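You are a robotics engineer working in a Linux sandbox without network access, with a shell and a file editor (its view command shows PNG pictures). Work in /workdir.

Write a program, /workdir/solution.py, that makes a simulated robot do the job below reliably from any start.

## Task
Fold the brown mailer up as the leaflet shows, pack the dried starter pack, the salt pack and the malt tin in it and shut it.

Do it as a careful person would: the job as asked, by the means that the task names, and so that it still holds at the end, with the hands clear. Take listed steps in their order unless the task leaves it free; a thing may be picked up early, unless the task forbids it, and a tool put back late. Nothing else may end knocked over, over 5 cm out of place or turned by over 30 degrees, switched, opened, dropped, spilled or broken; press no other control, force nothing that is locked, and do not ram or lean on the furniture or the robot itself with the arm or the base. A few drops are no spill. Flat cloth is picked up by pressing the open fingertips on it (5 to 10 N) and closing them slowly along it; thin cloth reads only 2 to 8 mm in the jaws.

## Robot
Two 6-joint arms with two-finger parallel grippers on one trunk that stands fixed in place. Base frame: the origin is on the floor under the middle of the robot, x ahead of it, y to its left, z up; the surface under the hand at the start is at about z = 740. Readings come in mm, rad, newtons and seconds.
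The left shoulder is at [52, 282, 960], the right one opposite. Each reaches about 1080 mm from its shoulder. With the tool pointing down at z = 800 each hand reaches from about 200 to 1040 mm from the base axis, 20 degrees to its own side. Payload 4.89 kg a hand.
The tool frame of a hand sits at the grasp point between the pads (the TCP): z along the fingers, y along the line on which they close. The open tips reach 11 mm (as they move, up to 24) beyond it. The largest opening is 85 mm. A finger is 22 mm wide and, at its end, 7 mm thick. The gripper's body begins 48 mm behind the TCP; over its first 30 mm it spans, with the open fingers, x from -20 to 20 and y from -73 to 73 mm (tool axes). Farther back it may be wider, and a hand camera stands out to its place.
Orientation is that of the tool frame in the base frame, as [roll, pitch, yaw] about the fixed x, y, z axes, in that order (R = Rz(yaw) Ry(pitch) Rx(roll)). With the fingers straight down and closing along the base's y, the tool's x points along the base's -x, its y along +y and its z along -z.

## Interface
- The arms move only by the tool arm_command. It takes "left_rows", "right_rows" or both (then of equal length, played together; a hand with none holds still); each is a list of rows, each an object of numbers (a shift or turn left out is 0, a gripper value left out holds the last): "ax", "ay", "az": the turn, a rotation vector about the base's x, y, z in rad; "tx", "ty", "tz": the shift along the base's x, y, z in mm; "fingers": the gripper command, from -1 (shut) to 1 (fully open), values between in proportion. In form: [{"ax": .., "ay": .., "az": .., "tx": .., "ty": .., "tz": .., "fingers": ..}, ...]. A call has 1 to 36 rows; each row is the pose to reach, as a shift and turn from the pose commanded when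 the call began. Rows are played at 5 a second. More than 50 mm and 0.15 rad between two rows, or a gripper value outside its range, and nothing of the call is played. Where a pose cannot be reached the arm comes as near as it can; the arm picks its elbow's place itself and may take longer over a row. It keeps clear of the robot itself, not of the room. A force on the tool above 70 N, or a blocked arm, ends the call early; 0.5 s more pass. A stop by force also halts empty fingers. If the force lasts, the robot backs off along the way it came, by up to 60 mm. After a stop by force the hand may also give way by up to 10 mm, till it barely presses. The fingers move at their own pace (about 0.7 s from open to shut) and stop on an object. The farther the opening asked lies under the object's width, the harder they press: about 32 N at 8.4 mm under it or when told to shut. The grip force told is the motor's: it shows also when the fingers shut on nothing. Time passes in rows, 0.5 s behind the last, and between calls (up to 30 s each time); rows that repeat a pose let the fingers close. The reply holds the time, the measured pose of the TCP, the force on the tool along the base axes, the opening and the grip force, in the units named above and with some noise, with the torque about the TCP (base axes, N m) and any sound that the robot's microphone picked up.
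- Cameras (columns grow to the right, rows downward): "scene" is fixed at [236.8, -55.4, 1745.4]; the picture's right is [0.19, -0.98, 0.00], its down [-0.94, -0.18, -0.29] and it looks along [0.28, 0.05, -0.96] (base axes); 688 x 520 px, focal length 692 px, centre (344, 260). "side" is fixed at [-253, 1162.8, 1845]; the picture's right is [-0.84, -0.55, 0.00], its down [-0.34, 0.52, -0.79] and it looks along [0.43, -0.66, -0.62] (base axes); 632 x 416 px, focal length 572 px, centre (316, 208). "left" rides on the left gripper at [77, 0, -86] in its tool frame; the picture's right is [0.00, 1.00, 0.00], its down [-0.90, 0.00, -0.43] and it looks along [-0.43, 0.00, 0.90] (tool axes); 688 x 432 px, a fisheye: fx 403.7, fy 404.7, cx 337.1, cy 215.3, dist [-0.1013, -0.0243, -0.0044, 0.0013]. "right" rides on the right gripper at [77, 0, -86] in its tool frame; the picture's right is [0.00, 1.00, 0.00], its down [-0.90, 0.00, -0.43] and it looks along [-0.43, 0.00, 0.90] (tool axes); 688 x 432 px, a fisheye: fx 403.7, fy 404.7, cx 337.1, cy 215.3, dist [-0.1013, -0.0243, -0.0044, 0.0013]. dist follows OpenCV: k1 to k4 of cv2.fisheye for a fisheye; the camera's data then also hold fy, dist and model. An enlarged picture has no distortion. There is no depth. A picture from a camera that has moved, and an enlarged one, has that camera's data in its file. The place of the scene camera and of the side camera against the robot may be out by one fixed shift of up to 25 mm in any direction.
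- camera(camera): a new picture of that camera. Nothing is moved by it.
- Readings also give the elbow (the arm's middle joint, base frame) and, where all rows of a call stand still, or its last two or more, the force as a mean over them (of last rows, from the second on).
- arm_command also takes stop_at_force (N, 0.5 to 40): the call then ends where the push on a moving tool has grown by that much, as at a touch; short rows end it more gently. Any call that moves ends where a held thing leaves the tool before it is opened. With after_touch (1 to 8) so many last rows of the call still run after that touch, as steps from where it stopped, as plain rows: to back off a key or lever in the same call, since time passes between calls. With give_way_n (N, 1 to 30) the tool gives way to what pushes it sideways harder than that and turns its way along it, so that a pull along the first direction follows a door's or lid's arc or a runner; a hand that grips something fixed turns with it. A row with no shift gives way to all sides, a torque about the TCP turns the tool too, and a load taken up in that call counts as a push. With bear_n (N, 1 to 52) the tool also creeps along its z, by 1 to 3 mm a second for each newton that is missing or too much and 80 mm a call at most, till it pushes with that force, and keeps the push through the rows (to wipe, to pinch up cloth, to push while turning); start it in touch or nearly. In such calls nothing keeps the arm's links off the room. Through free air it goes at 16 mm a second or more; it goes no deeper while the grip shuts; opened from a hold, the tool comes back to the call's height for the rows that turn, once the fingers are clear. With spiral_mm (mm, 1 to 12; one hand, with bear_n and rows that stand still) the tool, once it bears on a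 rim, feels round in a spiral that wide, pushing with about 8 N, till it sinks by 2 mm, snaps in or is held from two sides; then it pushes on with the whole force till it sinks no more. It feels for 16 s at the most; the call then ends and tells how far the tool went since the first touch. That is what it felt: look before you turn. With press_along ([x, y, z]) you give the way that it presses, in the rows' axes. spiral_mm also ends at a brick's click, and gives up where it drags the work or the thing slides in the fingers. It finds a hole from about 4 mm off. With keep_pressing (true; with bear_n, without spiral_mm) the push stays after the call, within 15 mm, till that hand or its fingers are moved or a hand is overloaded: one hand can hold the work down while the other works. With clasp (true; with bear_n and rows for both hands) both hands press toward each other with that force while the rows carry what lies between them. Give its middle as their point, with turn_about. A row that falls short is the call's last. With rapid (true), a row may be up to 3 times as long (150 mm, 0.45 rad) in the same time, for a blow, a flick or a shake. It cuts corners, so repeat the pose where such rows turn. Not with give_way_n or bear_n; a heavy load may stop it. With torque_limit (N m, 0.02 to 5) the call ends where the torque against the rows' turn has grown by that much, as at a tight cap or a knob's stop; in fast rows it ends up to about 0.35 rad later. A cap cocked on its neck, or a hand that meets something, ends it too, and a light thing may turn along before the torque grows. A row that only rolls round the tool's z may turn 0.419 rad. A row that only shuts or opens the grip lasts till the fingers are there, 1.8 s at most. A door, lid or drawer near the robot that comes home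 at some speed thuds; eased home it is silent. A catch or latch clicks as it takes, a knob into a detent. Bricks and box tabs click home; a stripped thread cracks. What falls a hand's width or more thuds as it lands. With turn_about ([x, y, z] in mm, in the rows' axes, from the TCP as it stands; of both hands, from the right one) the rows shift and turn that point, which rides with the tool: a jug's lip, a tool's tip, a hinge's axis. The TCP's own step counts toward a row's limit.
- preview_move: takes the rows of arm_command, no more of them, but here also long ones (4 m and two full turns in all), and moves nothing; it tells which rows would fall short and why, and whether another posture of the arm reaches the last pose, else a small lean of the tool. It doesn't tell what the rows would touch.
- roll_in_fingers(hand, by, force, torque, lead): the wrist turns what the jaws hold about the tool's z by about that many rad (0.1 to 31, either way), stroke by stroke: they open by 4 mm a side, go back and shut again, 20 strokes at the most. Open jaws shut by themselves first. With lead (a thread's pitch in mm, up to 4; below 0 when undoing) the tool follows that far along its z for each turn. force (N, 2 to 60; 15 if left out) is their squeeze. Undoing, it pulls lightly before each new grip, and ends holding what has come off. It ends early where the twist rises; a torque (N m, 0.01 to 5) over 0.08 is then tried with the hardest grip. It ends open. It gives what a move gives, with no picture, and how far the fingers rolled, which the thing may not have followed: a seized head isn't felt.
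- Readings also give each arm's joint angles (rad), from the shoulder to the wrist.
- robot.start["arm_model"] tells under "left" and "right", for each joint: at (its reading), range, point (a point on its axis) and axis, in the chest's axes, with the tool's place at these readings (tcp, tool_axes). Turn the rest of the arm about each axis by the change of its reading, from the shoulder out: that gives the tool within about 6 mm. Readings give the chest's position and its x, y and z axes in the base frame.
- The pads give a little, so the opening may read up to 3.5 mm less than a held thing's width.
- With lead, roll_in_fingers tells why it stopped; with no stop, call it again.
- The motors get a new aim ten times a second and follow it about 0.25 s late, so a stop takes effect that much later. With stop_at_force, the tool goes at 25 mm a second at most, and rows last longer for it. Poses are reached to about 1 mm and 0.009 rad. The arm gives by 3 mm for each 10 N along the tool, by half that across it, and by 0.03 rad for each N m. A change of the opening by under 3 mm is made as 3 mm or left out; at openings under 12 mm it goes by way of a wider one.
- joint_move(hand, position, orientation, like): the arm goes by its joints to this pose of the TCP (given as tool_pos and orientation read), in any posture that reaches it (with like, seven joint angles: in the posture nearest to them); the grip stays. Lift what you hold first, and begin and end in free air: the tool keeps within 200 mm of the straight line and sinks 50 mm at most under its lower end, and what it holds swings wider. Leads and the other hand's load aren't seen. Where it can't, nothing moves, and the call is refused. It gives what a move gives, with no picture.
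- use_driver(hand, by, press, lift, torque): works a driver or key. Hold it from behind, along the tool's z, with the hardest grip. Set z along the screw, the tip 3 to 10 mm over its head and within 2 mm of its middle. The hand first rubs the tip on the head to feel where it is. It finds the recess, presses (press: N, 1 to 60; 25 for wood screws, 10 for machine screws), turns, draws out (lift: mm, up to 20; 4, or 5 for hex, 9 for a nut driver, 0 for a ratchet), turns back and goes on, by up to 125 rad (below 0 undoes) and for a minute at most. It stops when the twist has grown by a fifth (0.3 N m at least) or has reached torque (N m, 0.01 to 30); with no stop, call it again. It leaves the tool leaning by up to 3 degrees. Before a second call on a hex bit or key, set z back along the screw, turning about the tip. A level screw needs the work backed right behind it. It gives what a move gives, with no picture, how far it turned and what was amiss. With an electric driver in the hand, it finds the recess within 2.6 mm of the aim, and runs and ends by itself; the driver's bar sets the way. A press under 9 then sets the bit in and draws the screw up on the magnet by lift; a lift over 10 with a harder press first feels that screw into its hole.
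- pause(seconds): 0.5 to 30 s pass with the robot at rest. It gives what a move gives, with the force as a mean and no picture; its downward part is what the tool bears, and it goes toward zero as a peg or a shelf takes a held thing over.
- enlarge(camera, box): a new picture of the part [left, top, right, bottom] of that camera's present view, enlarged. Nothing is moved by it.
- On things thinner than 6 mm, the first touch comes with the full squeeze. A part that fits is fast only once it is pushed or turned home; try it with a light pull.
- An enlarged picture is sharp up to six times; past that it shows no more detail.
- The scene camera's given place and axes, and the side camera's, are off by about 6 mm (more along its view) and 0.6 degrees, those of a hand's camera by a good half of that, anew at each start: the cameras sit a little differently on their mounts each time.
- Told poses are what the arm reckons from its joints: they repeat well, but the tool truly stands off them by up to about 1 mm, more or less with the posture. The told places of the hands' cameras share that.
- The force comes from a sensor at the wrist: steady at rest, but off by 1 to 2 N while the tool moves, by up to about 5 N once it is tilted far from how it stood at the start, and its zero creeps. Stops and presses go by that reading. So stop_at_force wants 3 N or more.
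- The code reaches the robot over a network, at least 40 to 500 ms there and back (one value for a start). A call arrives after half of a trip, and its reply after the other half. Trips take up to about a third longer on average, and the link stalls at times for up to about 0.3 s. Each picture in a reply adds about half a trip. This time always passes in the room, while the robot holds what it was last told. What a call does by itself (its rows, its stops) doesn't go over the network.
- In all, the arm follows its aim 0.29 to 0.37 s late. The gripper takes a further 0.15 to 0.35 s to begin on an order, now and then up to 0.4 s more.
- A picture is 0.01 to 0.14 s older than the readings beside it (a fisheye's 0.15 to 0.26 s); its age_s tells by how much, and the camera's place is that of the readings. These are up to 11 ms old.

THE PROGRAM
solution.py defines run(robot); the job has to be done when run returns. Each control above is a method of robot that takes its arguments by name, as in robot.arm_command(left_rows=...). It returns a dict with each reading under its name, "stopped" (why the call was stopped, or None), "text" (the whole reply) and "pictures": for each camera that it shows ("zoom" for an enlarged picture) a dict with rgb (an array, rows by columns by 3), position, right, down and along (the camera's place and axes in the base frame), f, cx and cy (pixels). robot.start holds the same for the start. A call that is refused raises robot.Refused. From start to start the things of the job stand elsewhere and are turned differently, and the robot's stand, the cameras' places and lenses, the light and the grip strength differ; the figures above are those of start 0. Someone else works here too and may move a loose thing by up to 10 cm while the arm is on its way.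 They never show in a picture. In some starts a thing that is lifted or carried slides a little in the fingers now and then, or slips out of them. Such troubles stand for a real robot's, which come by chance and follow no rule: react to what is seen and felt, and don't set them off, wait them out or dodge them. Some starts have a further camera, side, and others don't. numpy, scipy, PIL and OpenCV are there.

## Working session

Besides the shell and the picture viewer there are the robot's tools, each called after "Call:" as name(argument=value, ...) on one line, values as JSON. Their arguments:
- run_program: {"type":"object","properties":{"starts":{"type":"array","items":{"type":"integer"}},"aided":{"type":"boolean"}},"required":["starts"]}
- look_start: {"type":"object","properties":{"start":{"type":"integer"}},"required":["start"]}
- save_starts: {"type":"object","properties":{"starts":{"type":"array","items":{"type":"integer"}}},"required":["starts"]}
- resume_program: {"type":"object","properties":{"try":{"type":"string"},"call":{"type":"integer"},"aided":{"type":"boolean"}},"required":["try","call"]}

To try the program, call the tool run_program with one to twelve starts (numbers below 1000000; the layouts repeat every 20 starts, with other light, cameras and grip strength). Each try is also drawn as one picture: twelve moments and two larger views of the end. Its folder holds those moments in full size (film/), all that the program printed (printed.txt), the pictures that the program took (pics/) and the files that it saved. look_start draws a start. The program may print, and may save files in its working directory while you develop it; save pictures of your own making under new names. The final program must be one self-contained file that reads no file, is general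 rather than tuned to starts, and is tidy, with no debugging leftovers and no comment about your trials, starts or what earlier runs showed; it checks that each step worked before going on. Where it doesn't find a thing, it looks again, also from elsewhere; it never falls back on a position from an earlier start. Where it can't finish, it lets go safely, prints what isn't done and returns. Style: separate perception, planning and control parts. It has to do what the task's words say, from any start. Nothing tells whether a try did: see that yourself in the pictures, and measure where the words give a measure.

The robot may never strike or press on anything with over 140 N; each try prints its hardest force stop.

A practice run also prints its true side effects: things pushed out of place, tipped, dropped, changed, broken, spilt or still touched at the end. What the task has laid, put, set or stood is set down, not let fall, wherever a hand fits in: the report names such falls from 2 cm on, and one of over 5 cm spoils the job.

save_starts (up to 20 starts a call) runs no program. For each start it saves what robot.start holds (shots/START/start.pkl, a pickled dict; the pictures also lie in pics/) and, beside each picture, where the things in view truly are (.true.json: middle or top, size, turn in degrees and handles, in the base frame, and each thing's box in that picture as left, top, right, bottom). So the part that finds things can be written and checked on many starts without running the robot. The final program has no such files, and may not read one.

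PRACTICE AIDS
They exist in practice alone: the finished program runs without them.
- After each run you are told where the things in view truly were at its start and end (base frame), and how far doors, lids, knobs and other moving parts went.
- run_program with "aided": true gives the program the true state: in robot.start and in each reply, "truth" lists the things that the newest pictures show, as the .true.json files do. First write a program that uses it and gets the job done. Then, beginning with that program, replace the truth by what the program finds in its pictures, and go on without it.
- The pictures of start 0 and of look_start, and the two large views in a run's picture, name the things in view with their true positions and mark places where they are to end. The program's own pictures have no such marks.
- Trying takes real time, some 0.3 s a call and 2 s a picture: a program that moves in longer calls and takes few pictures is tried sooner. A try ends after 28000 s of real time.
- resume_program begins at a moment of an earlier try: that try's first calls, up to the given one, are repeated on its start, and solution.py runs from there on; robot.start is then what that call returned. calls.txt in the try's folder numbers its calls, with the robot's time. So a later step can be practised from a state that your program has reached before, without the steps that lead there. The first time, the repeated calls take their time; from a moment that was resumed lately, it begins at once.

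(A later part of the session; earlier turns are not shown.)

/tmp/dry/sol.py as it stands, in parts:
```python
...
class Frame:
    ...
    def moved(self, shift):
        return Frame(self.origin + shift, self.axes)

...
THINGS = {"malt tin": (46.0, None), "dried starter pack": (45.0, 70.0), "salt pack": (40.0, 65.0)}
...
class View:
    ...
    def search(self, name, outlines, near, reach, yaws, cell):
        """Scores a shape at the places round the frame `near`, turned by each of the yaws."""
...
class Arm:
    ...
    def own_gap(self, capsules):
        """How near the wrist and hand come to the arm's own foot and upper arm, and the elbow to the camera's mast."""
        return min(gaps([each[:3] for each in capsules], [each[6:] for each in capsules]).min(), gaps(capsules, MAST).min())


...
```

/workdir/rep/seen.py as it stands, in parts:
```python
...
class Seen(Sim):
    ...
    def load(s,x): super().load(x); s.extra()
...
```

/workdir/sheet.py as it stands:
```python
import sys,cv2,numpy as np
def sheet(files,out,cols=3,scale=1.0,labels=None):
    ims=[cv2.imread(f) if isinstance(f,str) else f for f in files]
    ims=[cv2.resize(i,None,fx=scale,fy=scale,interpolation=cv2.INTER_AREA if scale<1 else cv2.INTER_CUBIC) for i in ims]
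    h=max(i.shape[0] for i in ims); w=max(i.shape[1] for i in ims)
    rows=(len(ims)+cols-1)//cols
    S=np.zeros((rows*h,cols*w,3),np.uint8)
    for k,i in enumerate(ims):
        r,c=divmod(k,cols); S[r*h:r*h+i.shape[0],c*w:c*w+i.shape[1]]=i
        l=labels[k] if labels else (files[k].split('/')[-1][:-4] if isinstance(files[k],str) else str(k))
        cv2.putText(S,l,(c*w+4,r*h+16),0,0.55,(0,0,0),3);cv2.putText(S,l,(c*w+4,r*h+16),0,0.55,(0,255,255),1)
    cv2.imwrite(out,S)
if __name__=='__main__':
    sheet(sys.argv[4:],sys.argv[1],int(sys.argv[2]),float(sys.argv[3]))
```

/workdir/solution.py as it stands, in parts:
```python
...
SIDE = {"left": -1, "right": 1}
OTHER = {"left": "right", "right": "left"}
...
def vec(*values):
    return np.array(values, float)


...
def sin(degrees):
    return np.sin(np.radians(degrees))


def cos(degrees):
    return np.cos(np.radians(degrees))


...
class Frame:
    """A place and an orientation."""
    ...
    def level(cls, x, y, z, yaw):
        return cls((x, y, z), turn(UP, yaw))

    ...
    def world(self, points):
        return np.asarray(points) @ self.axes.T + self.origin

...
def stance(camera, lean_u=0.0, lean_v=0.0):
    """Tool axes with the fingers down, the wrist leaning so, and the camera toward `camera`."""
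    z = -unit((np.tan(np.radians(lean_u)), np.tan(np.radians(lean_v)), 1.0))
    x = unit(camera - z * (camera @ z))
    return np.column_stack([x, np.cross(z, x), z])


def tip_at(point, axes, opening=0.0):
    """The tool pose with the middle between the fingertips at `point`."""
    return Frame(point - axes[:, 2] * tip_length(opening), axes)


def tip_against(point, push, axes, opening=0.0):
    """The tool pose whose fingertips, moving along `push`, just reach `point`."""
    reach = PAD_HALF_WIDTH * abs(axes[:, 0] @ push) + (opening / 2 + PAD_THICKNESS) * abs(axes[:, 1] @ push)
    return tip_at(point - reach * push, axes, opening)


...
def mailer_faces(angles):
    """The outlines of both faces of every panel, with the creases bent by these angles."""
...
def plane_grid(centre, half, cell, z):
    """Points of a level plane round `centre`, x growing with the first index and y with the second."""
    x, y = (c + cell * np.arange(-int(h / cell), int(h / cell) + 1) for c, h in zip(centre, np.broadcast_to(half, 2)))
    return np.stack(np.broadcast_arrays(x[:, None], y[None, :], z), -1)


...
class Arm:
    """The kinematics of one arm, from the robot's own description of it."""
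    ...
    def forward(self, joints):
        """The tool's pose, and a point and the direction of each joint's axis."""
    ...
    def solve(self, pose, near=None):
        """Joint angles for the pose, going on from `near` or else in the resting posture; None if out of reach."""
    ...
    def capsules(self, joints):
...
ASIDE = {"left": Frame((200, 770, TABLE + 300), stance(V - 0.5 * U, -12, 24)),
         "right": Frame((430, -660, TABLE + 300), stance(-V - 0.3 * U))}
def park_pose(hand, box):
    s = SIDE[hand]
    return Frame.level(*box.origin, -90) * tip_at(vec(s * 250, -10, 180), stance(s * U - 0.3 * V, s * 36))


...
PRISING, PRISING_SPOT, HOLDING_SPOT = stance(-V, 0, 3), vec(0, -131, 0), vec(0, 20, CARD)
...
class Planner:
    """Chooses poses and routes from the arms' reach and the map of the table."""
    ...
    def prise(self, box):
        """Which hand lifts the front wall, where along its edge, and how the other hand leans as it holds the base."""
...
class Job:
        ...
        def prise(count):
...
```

View /workdir/view/a.png

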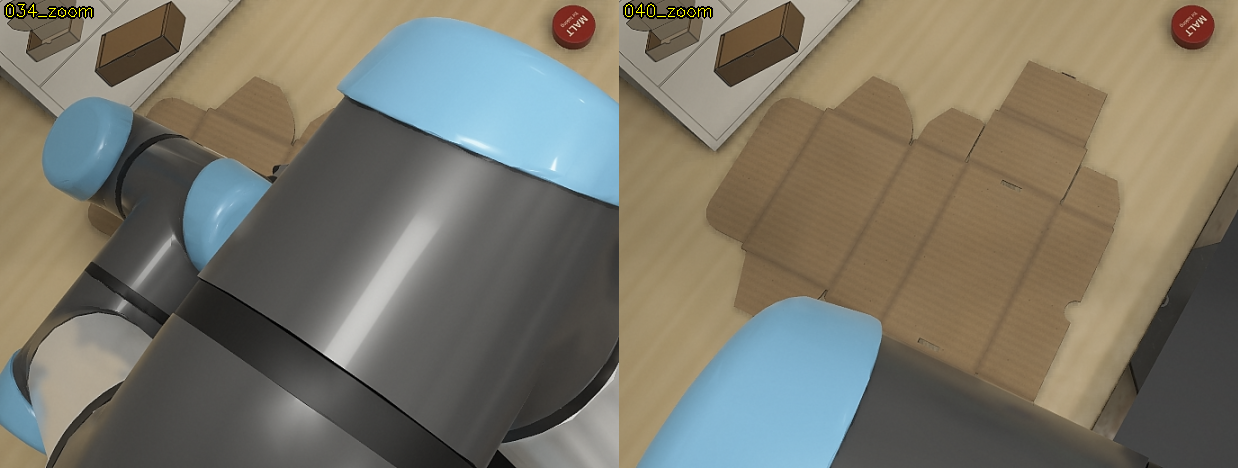

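```bash
cd /workdir; python3 - <<'E'
import glob,json,numpy as np
seen={}
for f in glob.glob('runs/*_start*/pics/000_scene.json')+glob.glob('shots/*/pics/*scene.json'):
    if 'true' in f: continue
    d=json.load(open(f)); n=f.split('/')[1]; n=int(n.split('start')[-1]); seen[n]=d
P=np.array([d['position'] for d in seen.values()]); print(len(P),P.min(0),P.max(0),P.std(0))
for n,d in sorted(seen.items(),key=lambda x:-x[1]['position'][1])[:14]: print(n,n%20,d['position'],d['along'],d['f'])
print(np.sort(P[:,1]).round())
print(np.sort(P[:,0]).round())
E
cat rep/seen.py | cut -c1-230; cat rep/full.py | cut -c1-200
```

```text
73 [ -10.1 -231.2 1693.8] [ 418.1  344.1 2082.7] [ 87.65858505 138.43588499  86.27594392]
90 10 [157.7, 344.1, 1711.8] [0.2052, -0.353, -0.9128] 546.3
72 12 [267.7, 338.7, 1738.5] [0.1562, -0.306, -0.9391] 526.9
96 16 [247.0, 327.3, 1737.0] [0.1751, -0.2634, -0.9487] 514.1
86 6 [158.3, 291.7, 1737.5] [0.3408, -0.0793, -0.9368] 661.0
36 16 [240.1, 263.8, 1749.3] [0.1522, -0.2125, -0.9652] 469.8
46 6 [302.5, 259.0, 1769.3] [0.1513, -0.039, -0.9877] 553.8
6 6 [318.9, 255.0, 1771.2] [0.0978, -0.0205, -0.995] 502.6
18 18 [175.6, 249.7, 1754.5] [0.1667, -0.2712, -0.948] 604.4
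3 3 [317.8, 226.6, 1748.9] [0.1173, -0.1282, -0.9848] 558.9
82 2 [257.1, 199.6, 1767.4] [0.0848, -0.1209, -0.989] 530.1
92 12 [273.5, 194.6, 1754.3] [0.1399, -0.1428, -0.9798] 581.7
5 5 [299.6, 185.1, 1741.6] [0.1461, -0.0649, -0.9871] 526.1
2 2 [252.6, 157.5, 1769.2] [0.1348, -0.1146, -0.9842] 518.6
67 7 [210.9, 153.2, 1717.7] [0.1942, -0.0626, -0.979] 653.5
[-231. -230. -228. -204. -187. -184. -151. -121. -111. -108.  -89.  -84.
  -77.  -73.  -73.  -71.  -65.  -64.  -60.  -55.  -55.  -51.  -46.  -39.
  -36.  -35.  -34.  -27.  -23.  -16.  -11.   -2.    1.    3.    8.    8.
    9.   19.   28.   32.   38.   44.   47.   52.   53.   57.   62.   90.
  102.  104.  105.  107.  114.  119.  124.  126.  129.  133.  141.  153.
  158.  185.  195.  200.  227.  250.  255.  259.  264.  292.  327.  339.
  344.]
[-10.  16.  30.  54.  55.  77.  96. 110. 116. 128. 132. 133. 151. 158.
 158. 158. 176. 177. 178. 182. 183. 185. 186. 194. 201. 202. 202. 203.
 206. 208. 211. 213. 219. 220. 227. 231. 234. 237. 239. 240. 243. 247.
 250. 253. 254. 257. 257. 258. 258. 268. 271. 274. 276. 279. 286. 287.
 287. 294. 300. 302. 305. 308. 318. 319. 320. 321. 323. 324. 330. 331.
 392. 415. 418.]
"""The stand-in with rendered pictures, camera errors and the real layouts."""
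from sim import *
import json,glob
def layout(n):
    T={}
    for f in glob.glob(f'/workdir/shots/{n}/pics/*.true.json'):
        for t in json.load(open(f))['things']:
            if t['name']!='leaflet' or t['centre'][1]>-250: T[t['name']]=t
    g=lambda k:(*T[k]['centre'][:2],T[k]['yaw'])
    edge=[180,284,180,284,236,228,284,180,332,233,180,276,231,188,284,284,235,185,188,180][n]
    L={1:(870,-40,-90),5:(815,130,-90),6:(830,160,-90),11:(835,90,-90),13:(755,180,-90),15:(849,69,-87)}.get(n) or g('leaflet')
    return dict(mailer=g('brown mailer'),items=[g(k) for k in ITEMS],leaflet=(L[0],L[1],L[2]+90)),edge
class Seen(Sim):
    def __init__(s,n,seed=0):
        kw,s.edge=layout(n); s.real=pickle.load(open(f'/workdir/shots/{n}/start.pkl','rb')); s.wall=kw['leaflet'][0]+105; r=np.random.default_rng(seed+n); s.ready=False
        s.err={'scene':np.r_[r.normal(0,11,3),r.normal(0,.4,3)],**{h:np.r_[r.normal(0,2,3),r.normal(0,.25,3)] for h in H}}; s.rng=r; s.rays={}
        super().__init__(**kw); s.ready=True; s.extra()
        c=s.col=np.zeros((s.m.ngeom+1,3))+(.15,.15,.17)
        for i,g in enumerate(s.gname):
            c[i]={'table':(.80,.70,.52),'leaflet':(.85,.85,.85),'malt tin':(.5,.12,.12),'salt pack':(.15,.3,.5),'dried starter pack':(.86,.78,.58)}.get(g,(.56,.43,.28) if g in [p[0] for p in PAN] else c[i])
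    def extra(s): s.start.update({k:s.real[k] for k in('arm_model','chest position','chest axes')})
    def load(s,x): super().load(x); s.extra()
    def picture(s,camera,box=None):
        if not s.ready: return {}
        p={k:v for k,v in s.real['pictures'][camera].items() if k!='rgb'}; Hh,W=s.real['pictures'][camera]['rgb'].shape[:2]; e=s.err[camera]
        if camera=='scene': R=np.column_stack([p[k] for k in('right','down','along')]); M=np.eye(3); pos=np.array(p['position'])
        else:
            b=s.d.body(camera); T=b.xmat.reshape(3,3); a=np.radians(25.5); R=M=T@np.array([[0,1,0],[-np.cos(a),0,-np.sin(a)],[-np.sin(a),0,np.cos(a)]]).T; pos=b.xpos/K+T@[77,0,-86]
            p.update(position=pos,right=R[:,0],down=R[:,1],along=R[:,2])
        if box: k=W/(box[2]-box[0]); p.update(f=p['f']*k,cx=(p['cx']-box[0])*k,cy=(p['cy']-box[1])*k)
        x,y=np.meshgrid((np.arange(W//2)*2+1-p['cx'])/p['f'],(np.arange(Hh//2)*2+1-p['cy'])/p.get('fy',p['f']))
        if camera=='scene': D=np.dstack([x,y,1+0*x])
        else:
            rr=np.hypot(x,y)+1e-9; th=np.linspace(0,1.3,200); th=np.interp(rr,th*np.polyval([*p['dist'][::-1],1],th**2),th); D=np.dstack([x/rr*np.sin(th),y/rr*np.sin(th),np.cos(th)])
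        D=D@(Rot.from_rotvec(M@np.radians(e[3:])).as_matrix()@R).T; D/=np.linalg.norm(D,axis=2,keepdims=True); eye=(pos+M@e[:3])*K
        n=x.size; gid=np.zeros(n,np.int32); dist=np.zeros(n); nr=np.zeros(3*n); hide=[s.m.geom(f'{camera} {g}').id for g in('cam','stalk')] if camera!='scene' else []
        s.m.geom_group[hide]=2; mujoco.mj_kinematics(s.m,s.d); mujoco.mj_multiRay(s.m,s.d,eye,D.ravel(),np.array([1,1,0,0,0,0],np.uint8),True,-1,gid,dist,nr,n,5.); s.m.geom_group[hide]=0
        col=s.col[gid].copy(); hit=(eye+D.reshape(-1,3)*dist[:,None])/K; tb=gid==s.m.geom('table').id
        col[tb&(hit[:,0]<s.edge)]=(.36,.33,.30); col[tb&(hit[:,0]>s.wall)]=(.6,.6,.6); col*=(.62+.38*np.abs(nr.reshape(-1,3)@[-.35,.3,.89]))[:,None]
        im=cv2.resize(col.reshape(*x.shape,3),(W,Hh))*255+s.rng.normal(0,1.2,(Hh,W,3)); p['rgb']=np.clip(im,0,255).astype(np.uint8); s.last=p['rgb']; return p
    def enlarge(s,camera,box): return dict(stopped=None,text='',pictures={'zoom':s.picture(camera,box)},truth=s.reply()['truth'])
    def reply(s,stopped=None):
        r=super().reply(stopped); r['text']=r['text'].replace('sound: a click','heard: click'); return r
    def place(s,name,dx,dy,dyaw=0):
        q=s.d.joint(name).qpos; q[:2]+=np.array([dx,dy])*K; r=Rot.from_euler('z',dyaw,degrees=True)*Rot.from_quat(np.roll(q[3:],-1)); q[3:]=np.roll(r.as_quat(),1); mujoco.mj_forward(s.m,s.d)
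"""Runs solution.py on the stand-in with pictures: full.py layout [hook.py]; leaves /tmp/dry/N/log.txt, rec.pkl, film.png"""
from seen import *
import runpy,os,time
np.set_printoptions(precision=1,suppress=True,linewidth=200)
n=int(sys.argv[1]); os.makedirs(f'/tmp/dry/{n}',exist_ok=True); os.chdir(f'/tmp/dry/{n}'); os.system('rm -f map*.pkl'); s=Seen(n); t0=time.time()
G={'__name__':'x'}; exec(compile(open('/tmp/dry/sol.py').read(),'solution.py','exec'),G); REC=[]; S={}
old=G.get('tweak')
def tweak(j,spy):
    S['j']=j; S['spy']=spy; say=spy.say
    def say2(*a):
        h={' '.join(map(str,k)) for k in s.S['hits']}; s.S['hits']={}; m=s.S['maxf']; s.S['maxf']=0
        say(*a,*(['HITS',h] if h else []),*(['maxF %.0f'%m] if m>25 else []))
        if a[0]=='look': s.snap(str(spy.n))
    spy.say=say2
    if old: old(j,spy)
G['tweak']=tweak; track=s.track
JAR=np.array([t['centre'][:2] for f in glob.glob(f'/workdir/shots/{n}/pics/*.true.json') for t in json.load(open(f))['things'] if t['name']=='lid disc'][0])+(-65,-130)
def tr(aim):
    j=S.get('j')
    if j and j.box and j.steps: REC.append((j.steps[0][0],dict(j.folder.doing),sys._getframe(5).f_code.co_name,(j.box.origin,j.box.axes),dict(aim),{h:s.S['q'][h].copy() for h in H}))
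    track(aim)
    for h in H if j else ():
        A=j.hands.arms[h]; g=A.own_gap(A.capsules(s.S['q'][h]))
        if g<40: s.S['hits'].setdefault((h,'self',int(g//20*20)),0)
        a,b,r=A.capsules(s.S['q'][h]); P=a[:,None]+(b-a)[:,None]*np.linspace(0,1,12)[:,None]
        g=(np.hypot(np.maximum(0,np.linalg.norm(P[...,:2]-JAR,axis=-1)-42),np.maximum(0,P[...,2]-860))-r[:,None]).min()
        if g<35: s.S['hits'].setdefault((h,'JAR',int(g//10*10)),0)
        if G['meets_deck'](G['Frame'](*aim[h])): s.S['hits'].setdefault((h,'DECK'),0)
s.track=tr; s.view=[((-550,-450,380),(0,20,70),dict(fov=46,W=300,Hh=220))]
if len(sys.argv)>2: exec(open(sys.argv[2]).read())
G['run'](s); pickle.dump(REC,open('rec.pkl','wb')); s.frames and s.sheet('film.png',5,30)
r=s.reply(); b=r['truth'][0]; B=G['Frame'].level(*b['centre'],b['yaw'])
print(n,'sim %.0f real %.0f'%(s.S['t'],time.time()-t0),{k:round(v) for k,v in s.angles().items() if abs(v-90)>4},[B.local(t['centre']).round() for t in r['truth'][1:4]])
```

```bash
cd /workdir; python3 - <<'E'
import pickle,glob
S=pickle.load(open('runs/044_start88/saved.pkl','rb')); P=sorted(glob.glob('runs/044_start88/pics/*.png'))[4:]
print([(s['n'],s['cam'],p.split('/')[-1]) for s,p in zip(S,P) if 130<s['n']<147])
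E
ls rep; cat rep/st.py | head -20
```

```text
[(133, 'scene', '163_zoom.png'), (134, 'left', '164_left.png'), (140, 'scene', '171_zoom.png'), (143, 'scene', '174_zoom.png'), (144, 'left', '175_left.png'), (145, 'right', '176_right.png')]
arm.py
calls.py
clear.py
dev.py
dry.py
ed.py
evalcol.py
evalseek.py
feas.py
full.py
jar.py
map.py
prs.py
relook.py
res.py
seatlog.py
seen.py
sim.py
st.py
stage.py
vis.py
import sys,pickle,numpy as np
exec(open('/workdir/solution.py').read().split('def run(robot)')[0])
S=pickle.load(open(sys.argv[1]+'/saved.pkl','rb')); a,b=map(int,sys.argv[2:4]); sh=lambda n:''.join(w[0] for w in n.split()) if ' ' in n else n
for s in S:
    if a<=s['n']<=b: print(s['n'],s['cam'],' '.join('%s=%.0f'%(sh(k),v) for k,v in zip(CREASES,s['state'][6:22])))
```

```bash
cd /workdir; cat rep/relook.py | cut -c1-220; echo; cat rep/vis.py | head -30 | cut -c1-200
```

```text
"""relook.py rundir n [creases]: repeats the look whose last picture is call n, from the saved state; draws evidence."""
from vis import *
import os
def load(d):
    S=pickle.load(open(d+'/saved.pkl','rb')); F=sorted(glob.glob(d+'/pics/*.png'),key=lambda f:int(f.split('/')[-1].split('_')[0]))
    F=[f for f in F if not f.split('/')[-1].startswith('000')]; assert len(F)==len(S),(len(F),len(S)); return S,F
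def pic(f):
    p={k:(np.array(v) if isinstance(v,list) else v) for k,v in json.load(open(f[:-3]+'json')).items()}; p['rgb']=cv2.imread(f)[:,:,::-1].copy(); return p
def views(d,n):
    S,F=load(d); i=[k for k,s in enumerate(S) if s['n']==n][0]; j=i
    while S[j]['cam']!='scene': j-=1
    T=Tracker(); T.state[:]=S[j]['state']; T.covariance[22:,22:]*=0.1
    return T,[View(S[k]['cam'],pic(F[k]),T) for k in range(j,i+1)],S[i]['truth']
if __name__=='__main__':
    T,V_,tr=views(sys.argv[1],int(sys.argv[2])); cre=sys.argv[3:]; before={c:T.angle(c) for c in cre}; T.put(T.frame)
    for c in cre:
        T.expect(c,before[c],5.); idx=6+CREASES.index(c)
        for v in V_:
            o=[]
            for a in range(0,101,7): s=T.state.copy(); s[idx]=a; o.append(T.agreement([v],s))
            print(c,v.camera,(np.array(o)-max(o)).round().astype(int))
        T.scan(V_,c); print('scan',T.angle(c))
    print('L',T.update(V_),{c:round(T.angle(c)) for c in CREASES})
    sheet([draw(v,T.outlines(),.75,'mailer') for v in V_],3)

"""Offline helpers for the vision tests."""
import sys,pickle,time,json,glob,numpy as np,cv2
np.set_printoptions(precision=1,suppress=True,linewidth=200)
for p in ['a_geometry','b_vision']: exec(compile(open(f'/workdir/src/{p}.py').read(),p,'exec'),globals())
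def truth(n):
    T={}
    for f in glob.glob(f'/workdir/shots/{n}/pics/*.true.json'):
        t=json.load(open(f)); T.update({x['name']:x for x in (t if isinstance(t,list) else t['things'])})
    return T
def draw(view,outlines,scale=1.0,ev=None):
    im=view.picture['rgb'][:,:,::-1].copy()
    if ev: e=view.evidence(ev); im=(im*.45+np.dstack([np.maximum(-e,0),0*e,np.maximum(e,0)])*140).astype(np.uint8)
    im=cv2.resize(im,None,fx=scale,fy=scale,interpolation=cv2.INTER_CUBIC if scale>1 else cv2.INTER_AREA)
    for o in outlines: cv2.polylines(im,[np.round((np.clip(view.project(o),-3e3,3e3)*scale+(scale-1)/2)*16).astype(np.int32)],True,(0,255,0),1,cv2.LINE_AA,4)
    return im
def sheet(ims,cols,fn='/workdir/view/a.png'):
    H=max(i.shape[0] for i in ims); W=max(i.shape[1] for i in ims); ims=[np.pad(i,((0,H-i.shape[0]),(0,W-i.shape[1]),(0,0))) for i in ims]; ims+=[ims[0]*0]*(-len(ims)%cols)
    cv2.imwrite(fn,np.vstack([np.hstack(ims[i:i+cols]) for i in range(0,len(ims),cols)]))
```

```bash
cd /workdir; ./r rep/relook.py runs/044_start88 134 "left back ear" "left front ear"; cp view/a.png view/b.png;  ./r rep/relook.py runs/044_start88 145 "left back ear" "left front ear"
```

```text
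left back ear scene [-571 -571 -509 -419 -319 -256 -195 -145 -100  -66  -32   -3    0  -30  -60]
left back ear left [-1142  -678  -263     0   -21   -21   -25   -28   -40   -40   -40   -40   -40   -40   -40]
scan 88.0
left front ear scene [-7  0  0  0  0  0  0  0  0  0  0  0  0  0  0]
left front ear left [-235   -2    0   -1   -2   -1   -1   -1   -1   -2   -2   -2   -2   -2   -6]
scan 88.0
L 1860.0 {'front': 88, 'back': 72, 'lid': 2, 'flap': 1, 'left back ear': 87, 'left front ear': 88, 'left wing': 0, 'left outer': 0, 'left top': 1, 'left inner': 1, 'right back ear': -1, 'right front ear': 0, 'right wing': 0, 'right outer': -1, 'right top': 0, 'right inner': 0}
left back ear scene [-734 -730 -690 -612 -505 -405 -333 -265 -201 -150  -99  -49    0  -10  -55]
left back ear left [-1823 -1329  -860  -416   -38    -5     0     0     0     0     0     0     0     0     0]
left back ear right [-455 -348 -246 -169 -132 -114 -110  -98  -87  -71  -50  -32   -5    0  -57]
scan 89.55945768637166
left front ear scene [-117  -42  -13  -10   -3    0    0    0   -4   -4   -7  -10  -10   -9   -8]
left front ear left [-520  -45   -9   -3   -2    0    0    0    0    0    0   -1   -1   -1   -1]
left front ear right [-208 -137 -124 -109  -93  -86  -83  -86  -90  -92  -80  -61  -39  -13    0]
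scan 14.0
L 3170.0 {'front': 85, 'back': 71, 'lid': 2, 'flap': 1, 'left back ear': 88, 'left front ear': 14, 'left wing': 0, 'left outer': -1, 'left top': 1, 'left inner': 1, 'right back ear': -2, 'right front ear': -1, 'right wing': 1, 'right outer': -1, 'right top': 0, 'right inner': 0}
```

View /workdir/view/a.png

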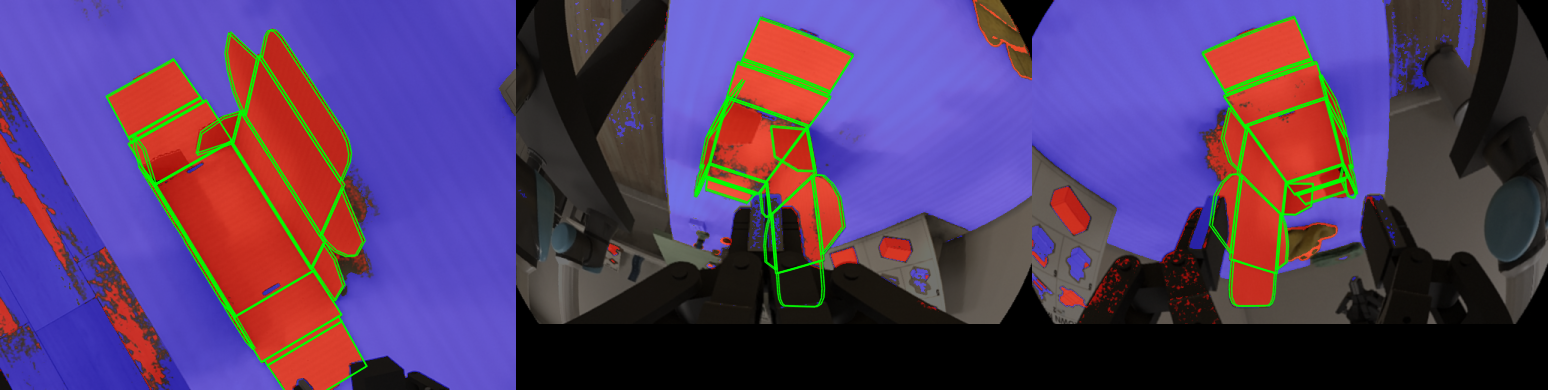

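```bash
cd /workdir; grep -E "^ (122|134|140|145) " runs/044_start88/log.txt | cut -c1-150; python3 rep/st.py runs/044_start88 133 140; grep -h "look" runs/044_start*/log.txt runs/037_start*/log.txt | python3 -c "
import sys,re,numpy as np
R=[]
for l in sys.stdin:
    m=re.search(r'L(\d+) err\((.*?)\)',l); s=re.search(r'sc (.*)',l)
    if m: R.append([int(m[1]),*map(float,m[2].split()),float(s[1].split(',')[-1]) if s else 0])
R=np.array(R); print(len(R)); print('L',np.percentile(R[:,0],[0,1,5,25,50])); e=np.hypot(R[:,1],R[:,2]); print('err',np.percentile(e,[50,90,99,100]),np.percentile(abs(R[:,3]),[50,90,99,100])); print(R[np.argsort(-e)[:12]]); print(R[np.argsort(R[:,0])[:12]])
"
```

```text
 122 t286 look 472 303 -90 L1745 err(-0.6 -0.5 0.2) sc 0.72
 134 t317 look 475 303 -89 L1655 err(-0.8 3.0 1.1) [lfe~2/89] [lbe~90/84] sc 0.68
 140 t331 look 473 304 -90 L1310 err(-1.6 0.6 -0.1) sc 0.88
 145 t340 look 472 303 -90 L3130 err(-1.1 0.4 -0.1) [lfe~5/89] sc 0.90
133 scene front=89 back=77 lid=2 flap=1 lbe=88 lfe=88 lw=0 lo=-0 lt=1 li=1 rbe=-1 rfe=-0 rw=0 ro=-1 rt=0 ri=0
134 left front=89 back=77 lid=2 flap=1 lbe=88 lfe=88 lw=0 lo=-0 lt=1 li=1 rbe=-1 rfe=-0 rw=0 ro=-1 rt=0 ri=0
140 scene front=86 back=72 lid=2 flap=1 lbe=90 lfe=2 lw=-0 lo=-0 lt=1 li=1 rbe=-1 rfe=-0 rw=1 ro=-1 rt=0 ri=0
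805
L [ 705.  830.  976. 1430. 1760.]
err [0.8        1.47648231 2.14606023 3.10483494] [0.2 0.4 0.6 1.1]
[[ 1.655e+03 -8.000e-01  3.000e+00  1.100e+00  6.800e-01]
 [ 2.360e+03 -1.400e+00 -2.400e+00  1.000e-01  9.200e-01]
 [ 1.670e+03  2.100e+00 -1.800e+00 -3.000e-01  9.500e-01]
 [ 9.850e+02 -1.500e+00 -2.100e+00 -1.000e-01  6.500e-01]
 [ 2.610e+03  1.700e+00 -1.700e+00  0.000e+00  7.500e-01]
 [ 1.440e+03 -1.200e+00  1.900e+00  1.000e-01  5.800e-01]
 [ 1.005e+03 -1.000e+00 -2.000e+00  1.000e-01  7.000e-01]
 [ 2.920e+03 -1.800e+00  1.300e+00 -1.000e-01  8.600e-01]
 [ 1.805e+03 -1.900e+00  1.000e+00 -1.000e-01  6.200e-01]
 [ 1.330e+03  1.500e+00 -1.500e+00 -1.000e-01  5.400e-01]
 [ 1.915e+03 -1.700e+00 -1.200e+00  2.000e-01  9.000e-01]
 [ 1.750e+03 -1.600e+00 -1.300e+00 -0.000e+00  7.300e-01]]
[[ 7.05e+02 -6.00e-01 -5.00e-01  1.00e-01  6.90e-01]
 [ 8.05e+02 -2.00e-01 -5.00e-01 -0.00e+00  7.00e-01]
 [ 8.15e+02 -7.00e-01  3.00e-01 -0.00e+00  7.40e-01]
 [ 8.15e+02  5.00e-01 -0.00e+00 -2.00e-01  6.90e-01]
 [ 8.20e+02 -3.00e-01 -1.00e-01  3.00e-01  7.00e-01]
 [ 8.20e+02 -4.00e-01  6.00e-01 -1.00e-01  7.00e-01]
 [ 8.20e+02 -4.00e-01 -3.00e-01 -3.00e-01  3.80e-01]
 [ 8.25e+02 -6.00e-01 -1.10e+00 -0.00e+00  6.80e-01]
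 [ 8.30e+02 -6.00e-01 -2.00e-01  1.00e-01  7.20e-01]
 [ 8.30e+02 -9.00e-01 -6.00e-01 -1.00e-01  6.90e-01]
 [ 8.40e+02  3.00e-01 -7.00e-01  3.00e-01  6.50e-01]
 [ 8.45e+02 -4.00e-01  2.00e-01  0.00e+00  6.90e-01]]
```

```bash
cd /workdir; python3 - <<'E'
import glob,json,numpy as np
seen={}
for f in glob.glob('runs/*_start*/pics/000_scene.json')+glob.glob('shots/*/pics/*scene.json'):
    if 'true' in f: continue
    d=json.load(open(f)); n=f.split('/')[1]; n=int(n.split('start')[-1]); seen[n]=d
R=[]
for n,d in seen.items():
    p,a=np.array(d['position']),np.array(d['along']); t=(740-p[2])/a[2]; q=p+a*t
    R.append([n%20,*p,*q[:2],t,np.degrees(np.arccos(-a[2])),np.degrees(np.arctan2(-a[1],-a[0]))%360,d['f']])
R=np.array(sorted(R)); np.set_printoptions(precision=0,suppress=True,linewidth=200)
print(R[:,4:].min(0),R[:,4:].max(0))
for l in (6,10,12,16,2,15): print(R[R[:,0]==l][:,1:].astype(int).tolist(),l)
E
grep -h -A1 "back_stop" runs/044_start*/log.txt runs/037_start*/log.txt | grep -o "L[0-9]* " | sort | tr '\n' ' '; ./mk; python3 - <<'E'
import pickle
from solution import *
st=pickle.load(open('/workdir/shots/12/start.pkl','rb')); A=Arm(st,'left'); np.set_printoptions(precision=0,suppress=True)
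for p in (ASIDE['left'],park_pose('left',Frame.level(470,300,740,-90))): print(A.forward(A.solve(p))[1].tolist().__repr__()[:0],A.forward(A.solve(p))[1].round().tolist(), A.capsules(A.solve(p))[1][2].round())
E
```

```text
[294. -96. 973.   2. 117. 409.] [ 583.  234. 1407.   25.  245.  714.]
[[158, 291, 1737, 521, 207, 1064, 20, 166, 661], [185, 18, 1710, 434, 224, 1022, 18, 219, 560], [231, 103, 1742, 440, 191, 1028, 12, 202, 500], [302, 259, 1769, 460, 218, 1042, 8, 165, 553], [318, 255, 1771, 420, 233, 1036, 5, 168, 502]] 6
[[53, -50, 1792, 393, -13, 1106, 17, 186, 574], [157, 344, 1711, 376, -31, 1064, 24, 120, 546], [178, 56, 1806, 378, -2, 1087, 11, 163, 438]] 10
[[267, 338, 1738, 433, 13, 1063, 20, 117, 526], [273, 194, 1754, 418, 46, 1035, 11, 134, 581], [278, 61, 1753, 409, 73, 1021, 7, 185, 488]] 12
[[128, 47, 1722, 561, 92, 1074, 23, 185, 707], [240, 263, 1749, 399, 41, 1045, 15, 125, 469], [247, 327, 1737, 431, 50, 1050, 18, 123, 514]] 16
[[116, -39, 1725, 343, 99, 1020, 15, 211, 444], [202, -151, 1714, 346, 160, 1033, 19, 245, 457], [252, 157, 1769, 393, 37, 1045, 10, 139, 518], [257, 199, 1767, 345, 74, 1038, 8, 125, 530]] 2
[[110, -84, 2073, 552, -5, 1407, 18, 190, 714], [184, -73, 1723, 549, -26, 1049, 20, 187, 654], [200, -23, 1722, 513, -37, 1031, 17, 177, 624], [218, -107, 1737, 446, -27, 1026, 13, 199, 478], [250, -35, 1740, 509, -31, 1033, 14, 180, 617], [257, -59, 1753, 434, -7, 1030, 10, 196, 481], [258, 132, 1752, 529, -26, 1060, 17, 149, 555], [293, -227, 1725, 434, -11, 1018, 14, 236, 479], [304, -65, 1762, 420, -50, 1029, 6, 187, 515], [320, -72, 1764, 437, -34, 1031, 6, 197, 472], [321, 8, 1766, 480, -14, 1038, 8, 171, 586], [331, 107, 1768, 481, -76, 1055, 12, 129, 570], [418, -55, 1774, 438, -18, 1035, 2, 240, 545]] 15
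L1010  L1035  L1315  L1605  L805  L815  L815  L820  L820  L825  L830  L830  L840  L845  L850  L950  L965  L975  L975  L985  L985  L995   [[60.0, 420.0, 960.0], [197.0, 433.0, 960.0], [70.0, 384.0, 1383.0], [36.0, 765.0, 1299.0], [162.0, 776.0, 1299.0], [173.0, 827.0, 1167.0]] [ 201.  395. 1383.]
 [[60.0, 420.0, 960.0], [168.0, 334.0, 960.0], [95.0, 453.0, 1382.0], [307.0, 718.0, 1185.0], [406.0, 639.0, 1185.0], [460.0, 648.0, 1054.0]] [ 198.  371. 1382.]
```

```bash
cd /workdir; cat > rep/occl.py <<'E'
"""How much of the mailer the scene camera sees past the arms, over the cameras' likely places."""
import sys,pickle,json,glob,types; sys.path.insert(0,'/workdir')
from solution import *
np.set_printoptions(precision=2,suppress=True,linewidth=200)
rng=np.random.default_rng(0); C=[]
for f in glob.glob('/workdir/runs/*_start*/pics/000_scene.json')+glob.glob('/workdir/shots/*/pics/*scene.json'):
    d=json.load(open(f)); n=int(f.split('/')[3].split('start')[-1]); p,a=np.array(d['position']),np.array(d['along']); C.append((n,*(p+a*(740-p[2])/a[2])[:2],np.degrees(np.arccos(-a[2]))))
C=np.unique(np.array(C),axis=0); st=pickle.load(open('/workdir/shots/12/start.pkl','rb')); A={h:Arm(st,h) for h in SIDE}
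def cams(l,k=60):
    aim=C[C[:,0]%20==l][:,1:3].mean(0)+rng.normal(0,(45,30),(k,2)); t=rng.choice(C[:,3],k); az=rng.uniform(115,245,k)
    return np.c_[aim+1000*np.tan(np.radians(t))[:,None]*np.c_[cos(az),sin(az)],np.full(k,1740)]
def vis(eye,P,caps):
    a,b,r=(np.concatenate(x) for x in zip(*caps)); Q=(a[:,None]+(b-a)[:,None]*np.linspace(0,1,12)[:,None]).reshape(-1,3)-eye; R=np.repeat(r,12)+4
    D=P-eye; D/=np.linalg.norm(D,axis=1,keepdims=True); t=D@Q.T; return np.mean(np.all((Q**2).sum(1)-t**2>R**2,1))
def blank(l):
    for f in glob.glob(f'/workdir/shots/{l}/pics/*.true.json'):
        for t in json.load(open(f))['things']:
            if t['name']=='brown mailer': return Frame.level(*t['centre'][:2],740,t['yaw'])
cap=lambda h,p:A[h].capsules(A[h].solve(p))
flat=np.vstack(mailer_faces(np.zeros(16))[::2])[::8]; inner=plane_grid((0,0),(70,35),14,15).reshape(-1,3); shut=plane_grid((0,0),(90,50),16,62).reshape(-1,3)
def report(name,fn):
    v=np.array([[vis(e,*x) for e in CAM[l]] for l in range(20) for x in [fn(l)]]); print('%-16s'%name,'P(<.85,.7,.5,.3,.15)',np.array([np.mean(v<x) for x in(.85,.7,.5,.3,.15)])*100,'worst layouts',np.argsort(-np.mean(v<.5,1))[:3])
CAM={l:cams(l) for l in range(20)}; B={l:blank(l) for l in range(20)}; S=Frame.level(470,300,740,-90); Lid=Frame.level(430,220,740,0); W=Frame.level(380,220,740,-90)
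if __name__=='__main__':
    R=cap('right',ASIDE['right'])
    for nm,L in [('now',ASIDE['left']),('y900',Frame((200,900,1040),ASIDE['left'].axes)),('y1000',Frame((200,1000,1040),ASIDE['left'].axes)),('x50',Frame((50,850,1040),ASIDE['left'].axes)),('x400',Frame((400,900,1040),ASIDE['left'].axes))]:
        print(nm); L=cap('left',L)
        report('blank aside',lambda l:(B[l].world(flat),[L,R])); report('walls aside',lambda l:(W.world(flat),[L,R])); report('inside aside',lambda l:(S.world(inner),[L,R])); report('lid aside',lambda l:(Lid.world(shut),[L,R]))
    report('inside parked',lambda l:(S.world(inner),[cap(h,park_pose(h,S)) for h in SIDE]))
    report('back stop',lambda l:(Lid.world(shut),[R,cap('left',Lid*tip_against(vec(0,53,26),-V,stance(-V,0,66)))]))
    P=Planner(A); P.table=types.SimpleNamespace(back=900); P.overhang=lambda p:-1
    def hold(l):
        h,u,ax=P.prise(B[l]); return B[l].world(flat),[cap(h,ASIDE[h]),cap(OTHER[h],B[l]*tip_at(HOLDING_SPOT,ax))]
    report('prise hold',hold)
E
python3 rep/occl.py
```

```text
now
blank aside      P(<.85,.7,.5,.3,.15) [3.   1.67 0.42 0.17 0.08] worst layouts [ 6  2 13]
walls aside      P(<.85,.7,.5,.3,.15) [2.67 1.5  0.5  0.17 0.  ] worst layouts [ 6  2 13]
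inside aside     P(<.85,.7,.5,.3,.15) [1.75 1.42 0.92 0.75 0.5 ] worst layouts [2 6 4]
lid aside        P(<.85,.7,.5,.3,.15) [1.   0.75 0.67 0.42 0.25] worst layouts [ 6 13  4]
y900
blank aside      P(<.85,.7,.5,.3,.15) [0.25 0.08 0.   0.   0.  ] worst layouts [0 1 2]
walls aside      P(<.85,.7,.5,.3,.15) [0.08 0.08 0.   0.   0.  ] worst layouts [0 1 2]
inside aside     P(<.85,.7,.5,.3,.15) [0.08 0.08 0.   0.   0.  ] worst layouts [0 1 2]
lid aside        P(<.85,.7,.5,.3,.15) [0. 0. 0. 0. 0.] worst layouts [0 1 2]
y1000
blank aside      P(<.85,.7,.5,.3,.15) [0. 0. 0. 0. 0.] worst layouts [0 1 2]
walls aside      P(<.85,.7,.5,.3,.15) [0. 0. 0. 0. 0.] worst layouts [0 1 2]
inside aside     P(<.85,.7,.5,.3,.15) [0. 0. 0. 0. 0.] worst layouts [0 1 2]
lid aside        P(<.85,.7,.5,.3,.15) [0. 0. 0. 0. 0.] worst layouts [0 1 2]
x50Traceback (most recent call last):
  File "/workdir/rep/occl.py", line 27, in <module>
    print(nm); L=cap('left',L)
                 ~~~^^^^^^^^^^
  File "/workdir/rep/occl.py", line 19, in <lambda>
    cap=lambda h,p:A[h].capsules(A[h].solve(p))
                   ~~~~~~~~~~~~~^^^^^^^^^^^^^^^
  File "/workdir/solution.py", line 661, in capsules
    tool, (base, shoulder, elbow, wrist, roll, flange), axes = self.forward(joints)
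                                                               ~~~~~~~~~~~~^^^^^^^^
  File "/workdir/solution.py", line 599, in forward
    spins = Rotation.from_rotvec(self.axes * (joints - self.rest)[:, None]).as_matrix()
                                              ~~~~~~~^~~~~~~~~~~
TypeError: unsupported operand type(s) for -: 'NoneType' and 'float'
```

```bash
cd /workdir; sed -i "s/,('y1000'.*axes))\]:/,('250,880',Frame((250,880,1040),ASIDE['left'].axes))]:/; s/('now',ASIDE\['left'\]),//" rep/occl.py; python3 rep/occl.py; python3 sheet.py view/a.png 3 0.75 runs/044_start90/pics/027_left.png runs/044_start94/pics/027_left.png $(ls shots/{10,14,15,8}/pics/*side.png 2>/dev/null | head -1); python3 - <<'E'
import json,glob
for n in range(20):
    o={}
    for f in glob.glob(f'/workdir/shots/{n}/pics/*.true.json'):
        for t in json.load(open(f))['things']:
            if t['centre'][1]>560 and 'mailer' not in t['name']: o[t['name']]=t['centre']
    if o: print(n,o)
E
```

```text
y900
blank aside      P(<.85,.7,.5,.3,.15) [0.25 0.08 0.   0.   0.  ] worst layouts [0 1 2]
walls aside      P(<.85,.7,.5,.3,.15) [0.08 0.08 0.   0.   0.  ] worst layouts [0 1 2]
inside aside     P(<.85,.7,.5,.3,.15) [0.08 0.08 0.   0.   0.  ] worst layouts [0 1 2]
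lid aside        P(<.85,.7,.5,.3,.15) [0. 0. 0. 0. 0.] worst layouts [0 1 2]
250,880
blank aside      P(<.85,.7,.5,.3,.15) [0.33 0.17 0.08 0.08 0.  ] worst layouts [6 0 2]
walls aside      P(<.85,.7,.5,.3,.15) [0.17 0.08 0.   0.   0.  ] worst layouts [0 1 2]
inside aside     P(<.85,.7,.5,.3,.15) [0.08 0.08 0.08 0.08 0.08] worst layouts [6 0 2]
lid aside        P(<.85,.7,.5,.3,.15) [0.08 0.   0.   0.   0.  ] worst layouts [0 1 2]
inside parked    P(<.85,.7,.5,.3,.15) [2.75 2.25 2.08 1.17 0.75] worst layouts [2 4 6]
back stop        P(<.85,.7,.5,.3,.15) [1.92 1.5  0.67 0.5  0.42] worst layouts [ 6 11  5]Traceback (most recent call last):
  File "/workdir/rep/occl.py", line 34, in <module>
    report('prise hold',hold)
    ~~~~~~^^^^^^^^^^^^^^^^^^^
  File "/workdir/rep/occl.py", line 22, in report
    v=np.array([[vis(e,*x) for e in CAM[l]] for l in range(20) for x in [fn(l)]]); print('%-16s'%name,'P(<.85,.7,.5,.3,.15)',np.array([np.mean(v<x) for x in(.85,.7,.5,.3,.15)])*100,'worst layouts',np.argsort(-np.mean(v<.5,1))[:3])
                                                                         ~~^^^
  File "/workdir/rep/occl.py", line 33, in hold
    h,u,ax=P.prise(B[l]); return B[l].world(flat),[cap(h,ASIDE[h]),cap(OTHER[h],B[l]*tip_at(HOLDING_SPOT,ax))]
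           ~~~~~~~^^^^^^
  File "/workdir/solution.py", line 753, in prise
    raise Trouble("the blank is out of reach")
solution.Trouble: the blank is out of reach
Traceback (most recent call last):
  File "<stdin>", line 6, in <module>
KeyError: 'centre'
```

View /workdir/view/a.png

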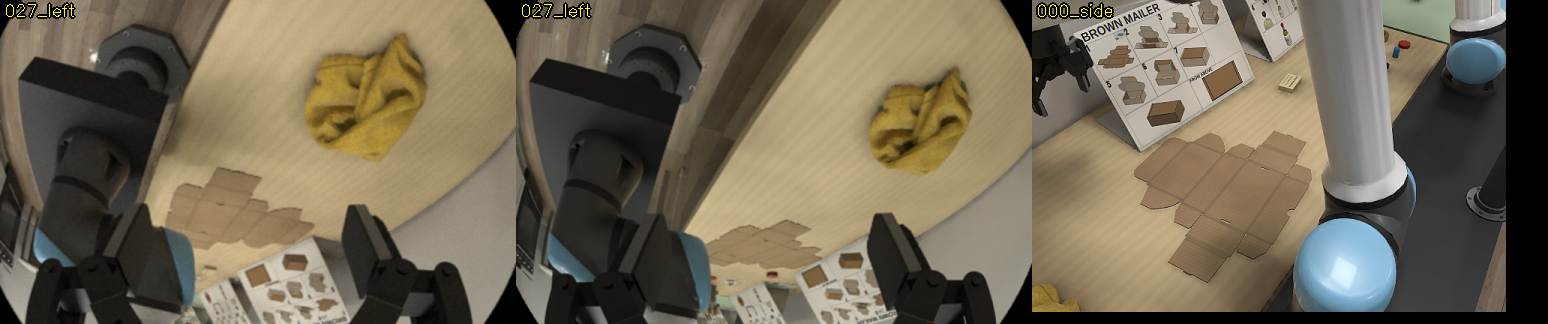

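```bash
cd /workdir; cat > /tmp/oc2.py <<'E'
import sys; sys.path.insert(0,'/workdir/rep')
from occl import *
def items(l):
    T={}
    for f in glob.glob(f'/workdir/shots/{l}/pics/*.true.json'):
        for t in json.load(open(f))['things']:
            if t['name'] in THINGS: T[t['name']]=t['centre']
    return list(T.values())
L=cap('left',Frame((200,880,1040),stance(V-0.5*U,-12,30))); print(A['left'].own_gap(L),L[1][2])
R=cap('right',ASIDE['right']); report('blank',lambda l:(B[l].world(flat),[L,R]))
for nm,p in [('now',ASIDE['right']),('-760',ASIDE['right'].moved(-100*V)),('300,-800',ASIDE['right'].moved(vec(-130,-140,0)))]:
    R=cap('right',p); print(nm,R[1][2],R[1][3]); report('items',lambda l:(np.array(items(l)),[L,R]))
P=Planner(A); P.table=types.SimpleNamespace(back=900); P.overhang=lambda p:-1
def hold(l):
    b=B[l] if l not in(2,17,19) else B[l].moved(U*50)
    h,u,ax=P.prise(b); return b.world(flat),[cap(h,ASIDE[h]),cap(OTHER[h],b*tip_at(HOLDING_SPOT,ax))]
report('prise hold',hold)
E
python3 /tmp/oc2.py
```

```text
286.29555217839203 [ 191.1   529.65 1372.97]
blank            P(<.85,.7,.5,.3,.15) [0.25 0.08 0.08 0.   0.  ] worst layouts [6 0 2]
now [ 129.26 -286.7  1381.  ] [  27.94 -369.75 1381.  ]
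items            P(<.85,.7,.5,.3,.15) [0.42 0.42 0.   0.   0.  ] worst layouts [0 1 2]
-760 [ 180.34 -352.05 1385.08] [  69.17 -421.39 1385.08]
items            P(<.85,.7,.5,.3,.15) [0.08 0.08 0.08 0.   0.  ] worst layouts [14  0  2]
300,-800 [ 180.48 -336.1  1382.19] [  53.9  -369.86 1382.19]
items            P(<.85,.7,.5,.3,.15) [0.08 0.08 0.08 0.   0.  ] worst layouts [14  0  2]
prise hold       P(<.85,.7,.5,.3,.15) [100.    27.67   9.92   3.83   2.  ] worst layouts [ 6  2 17]
```

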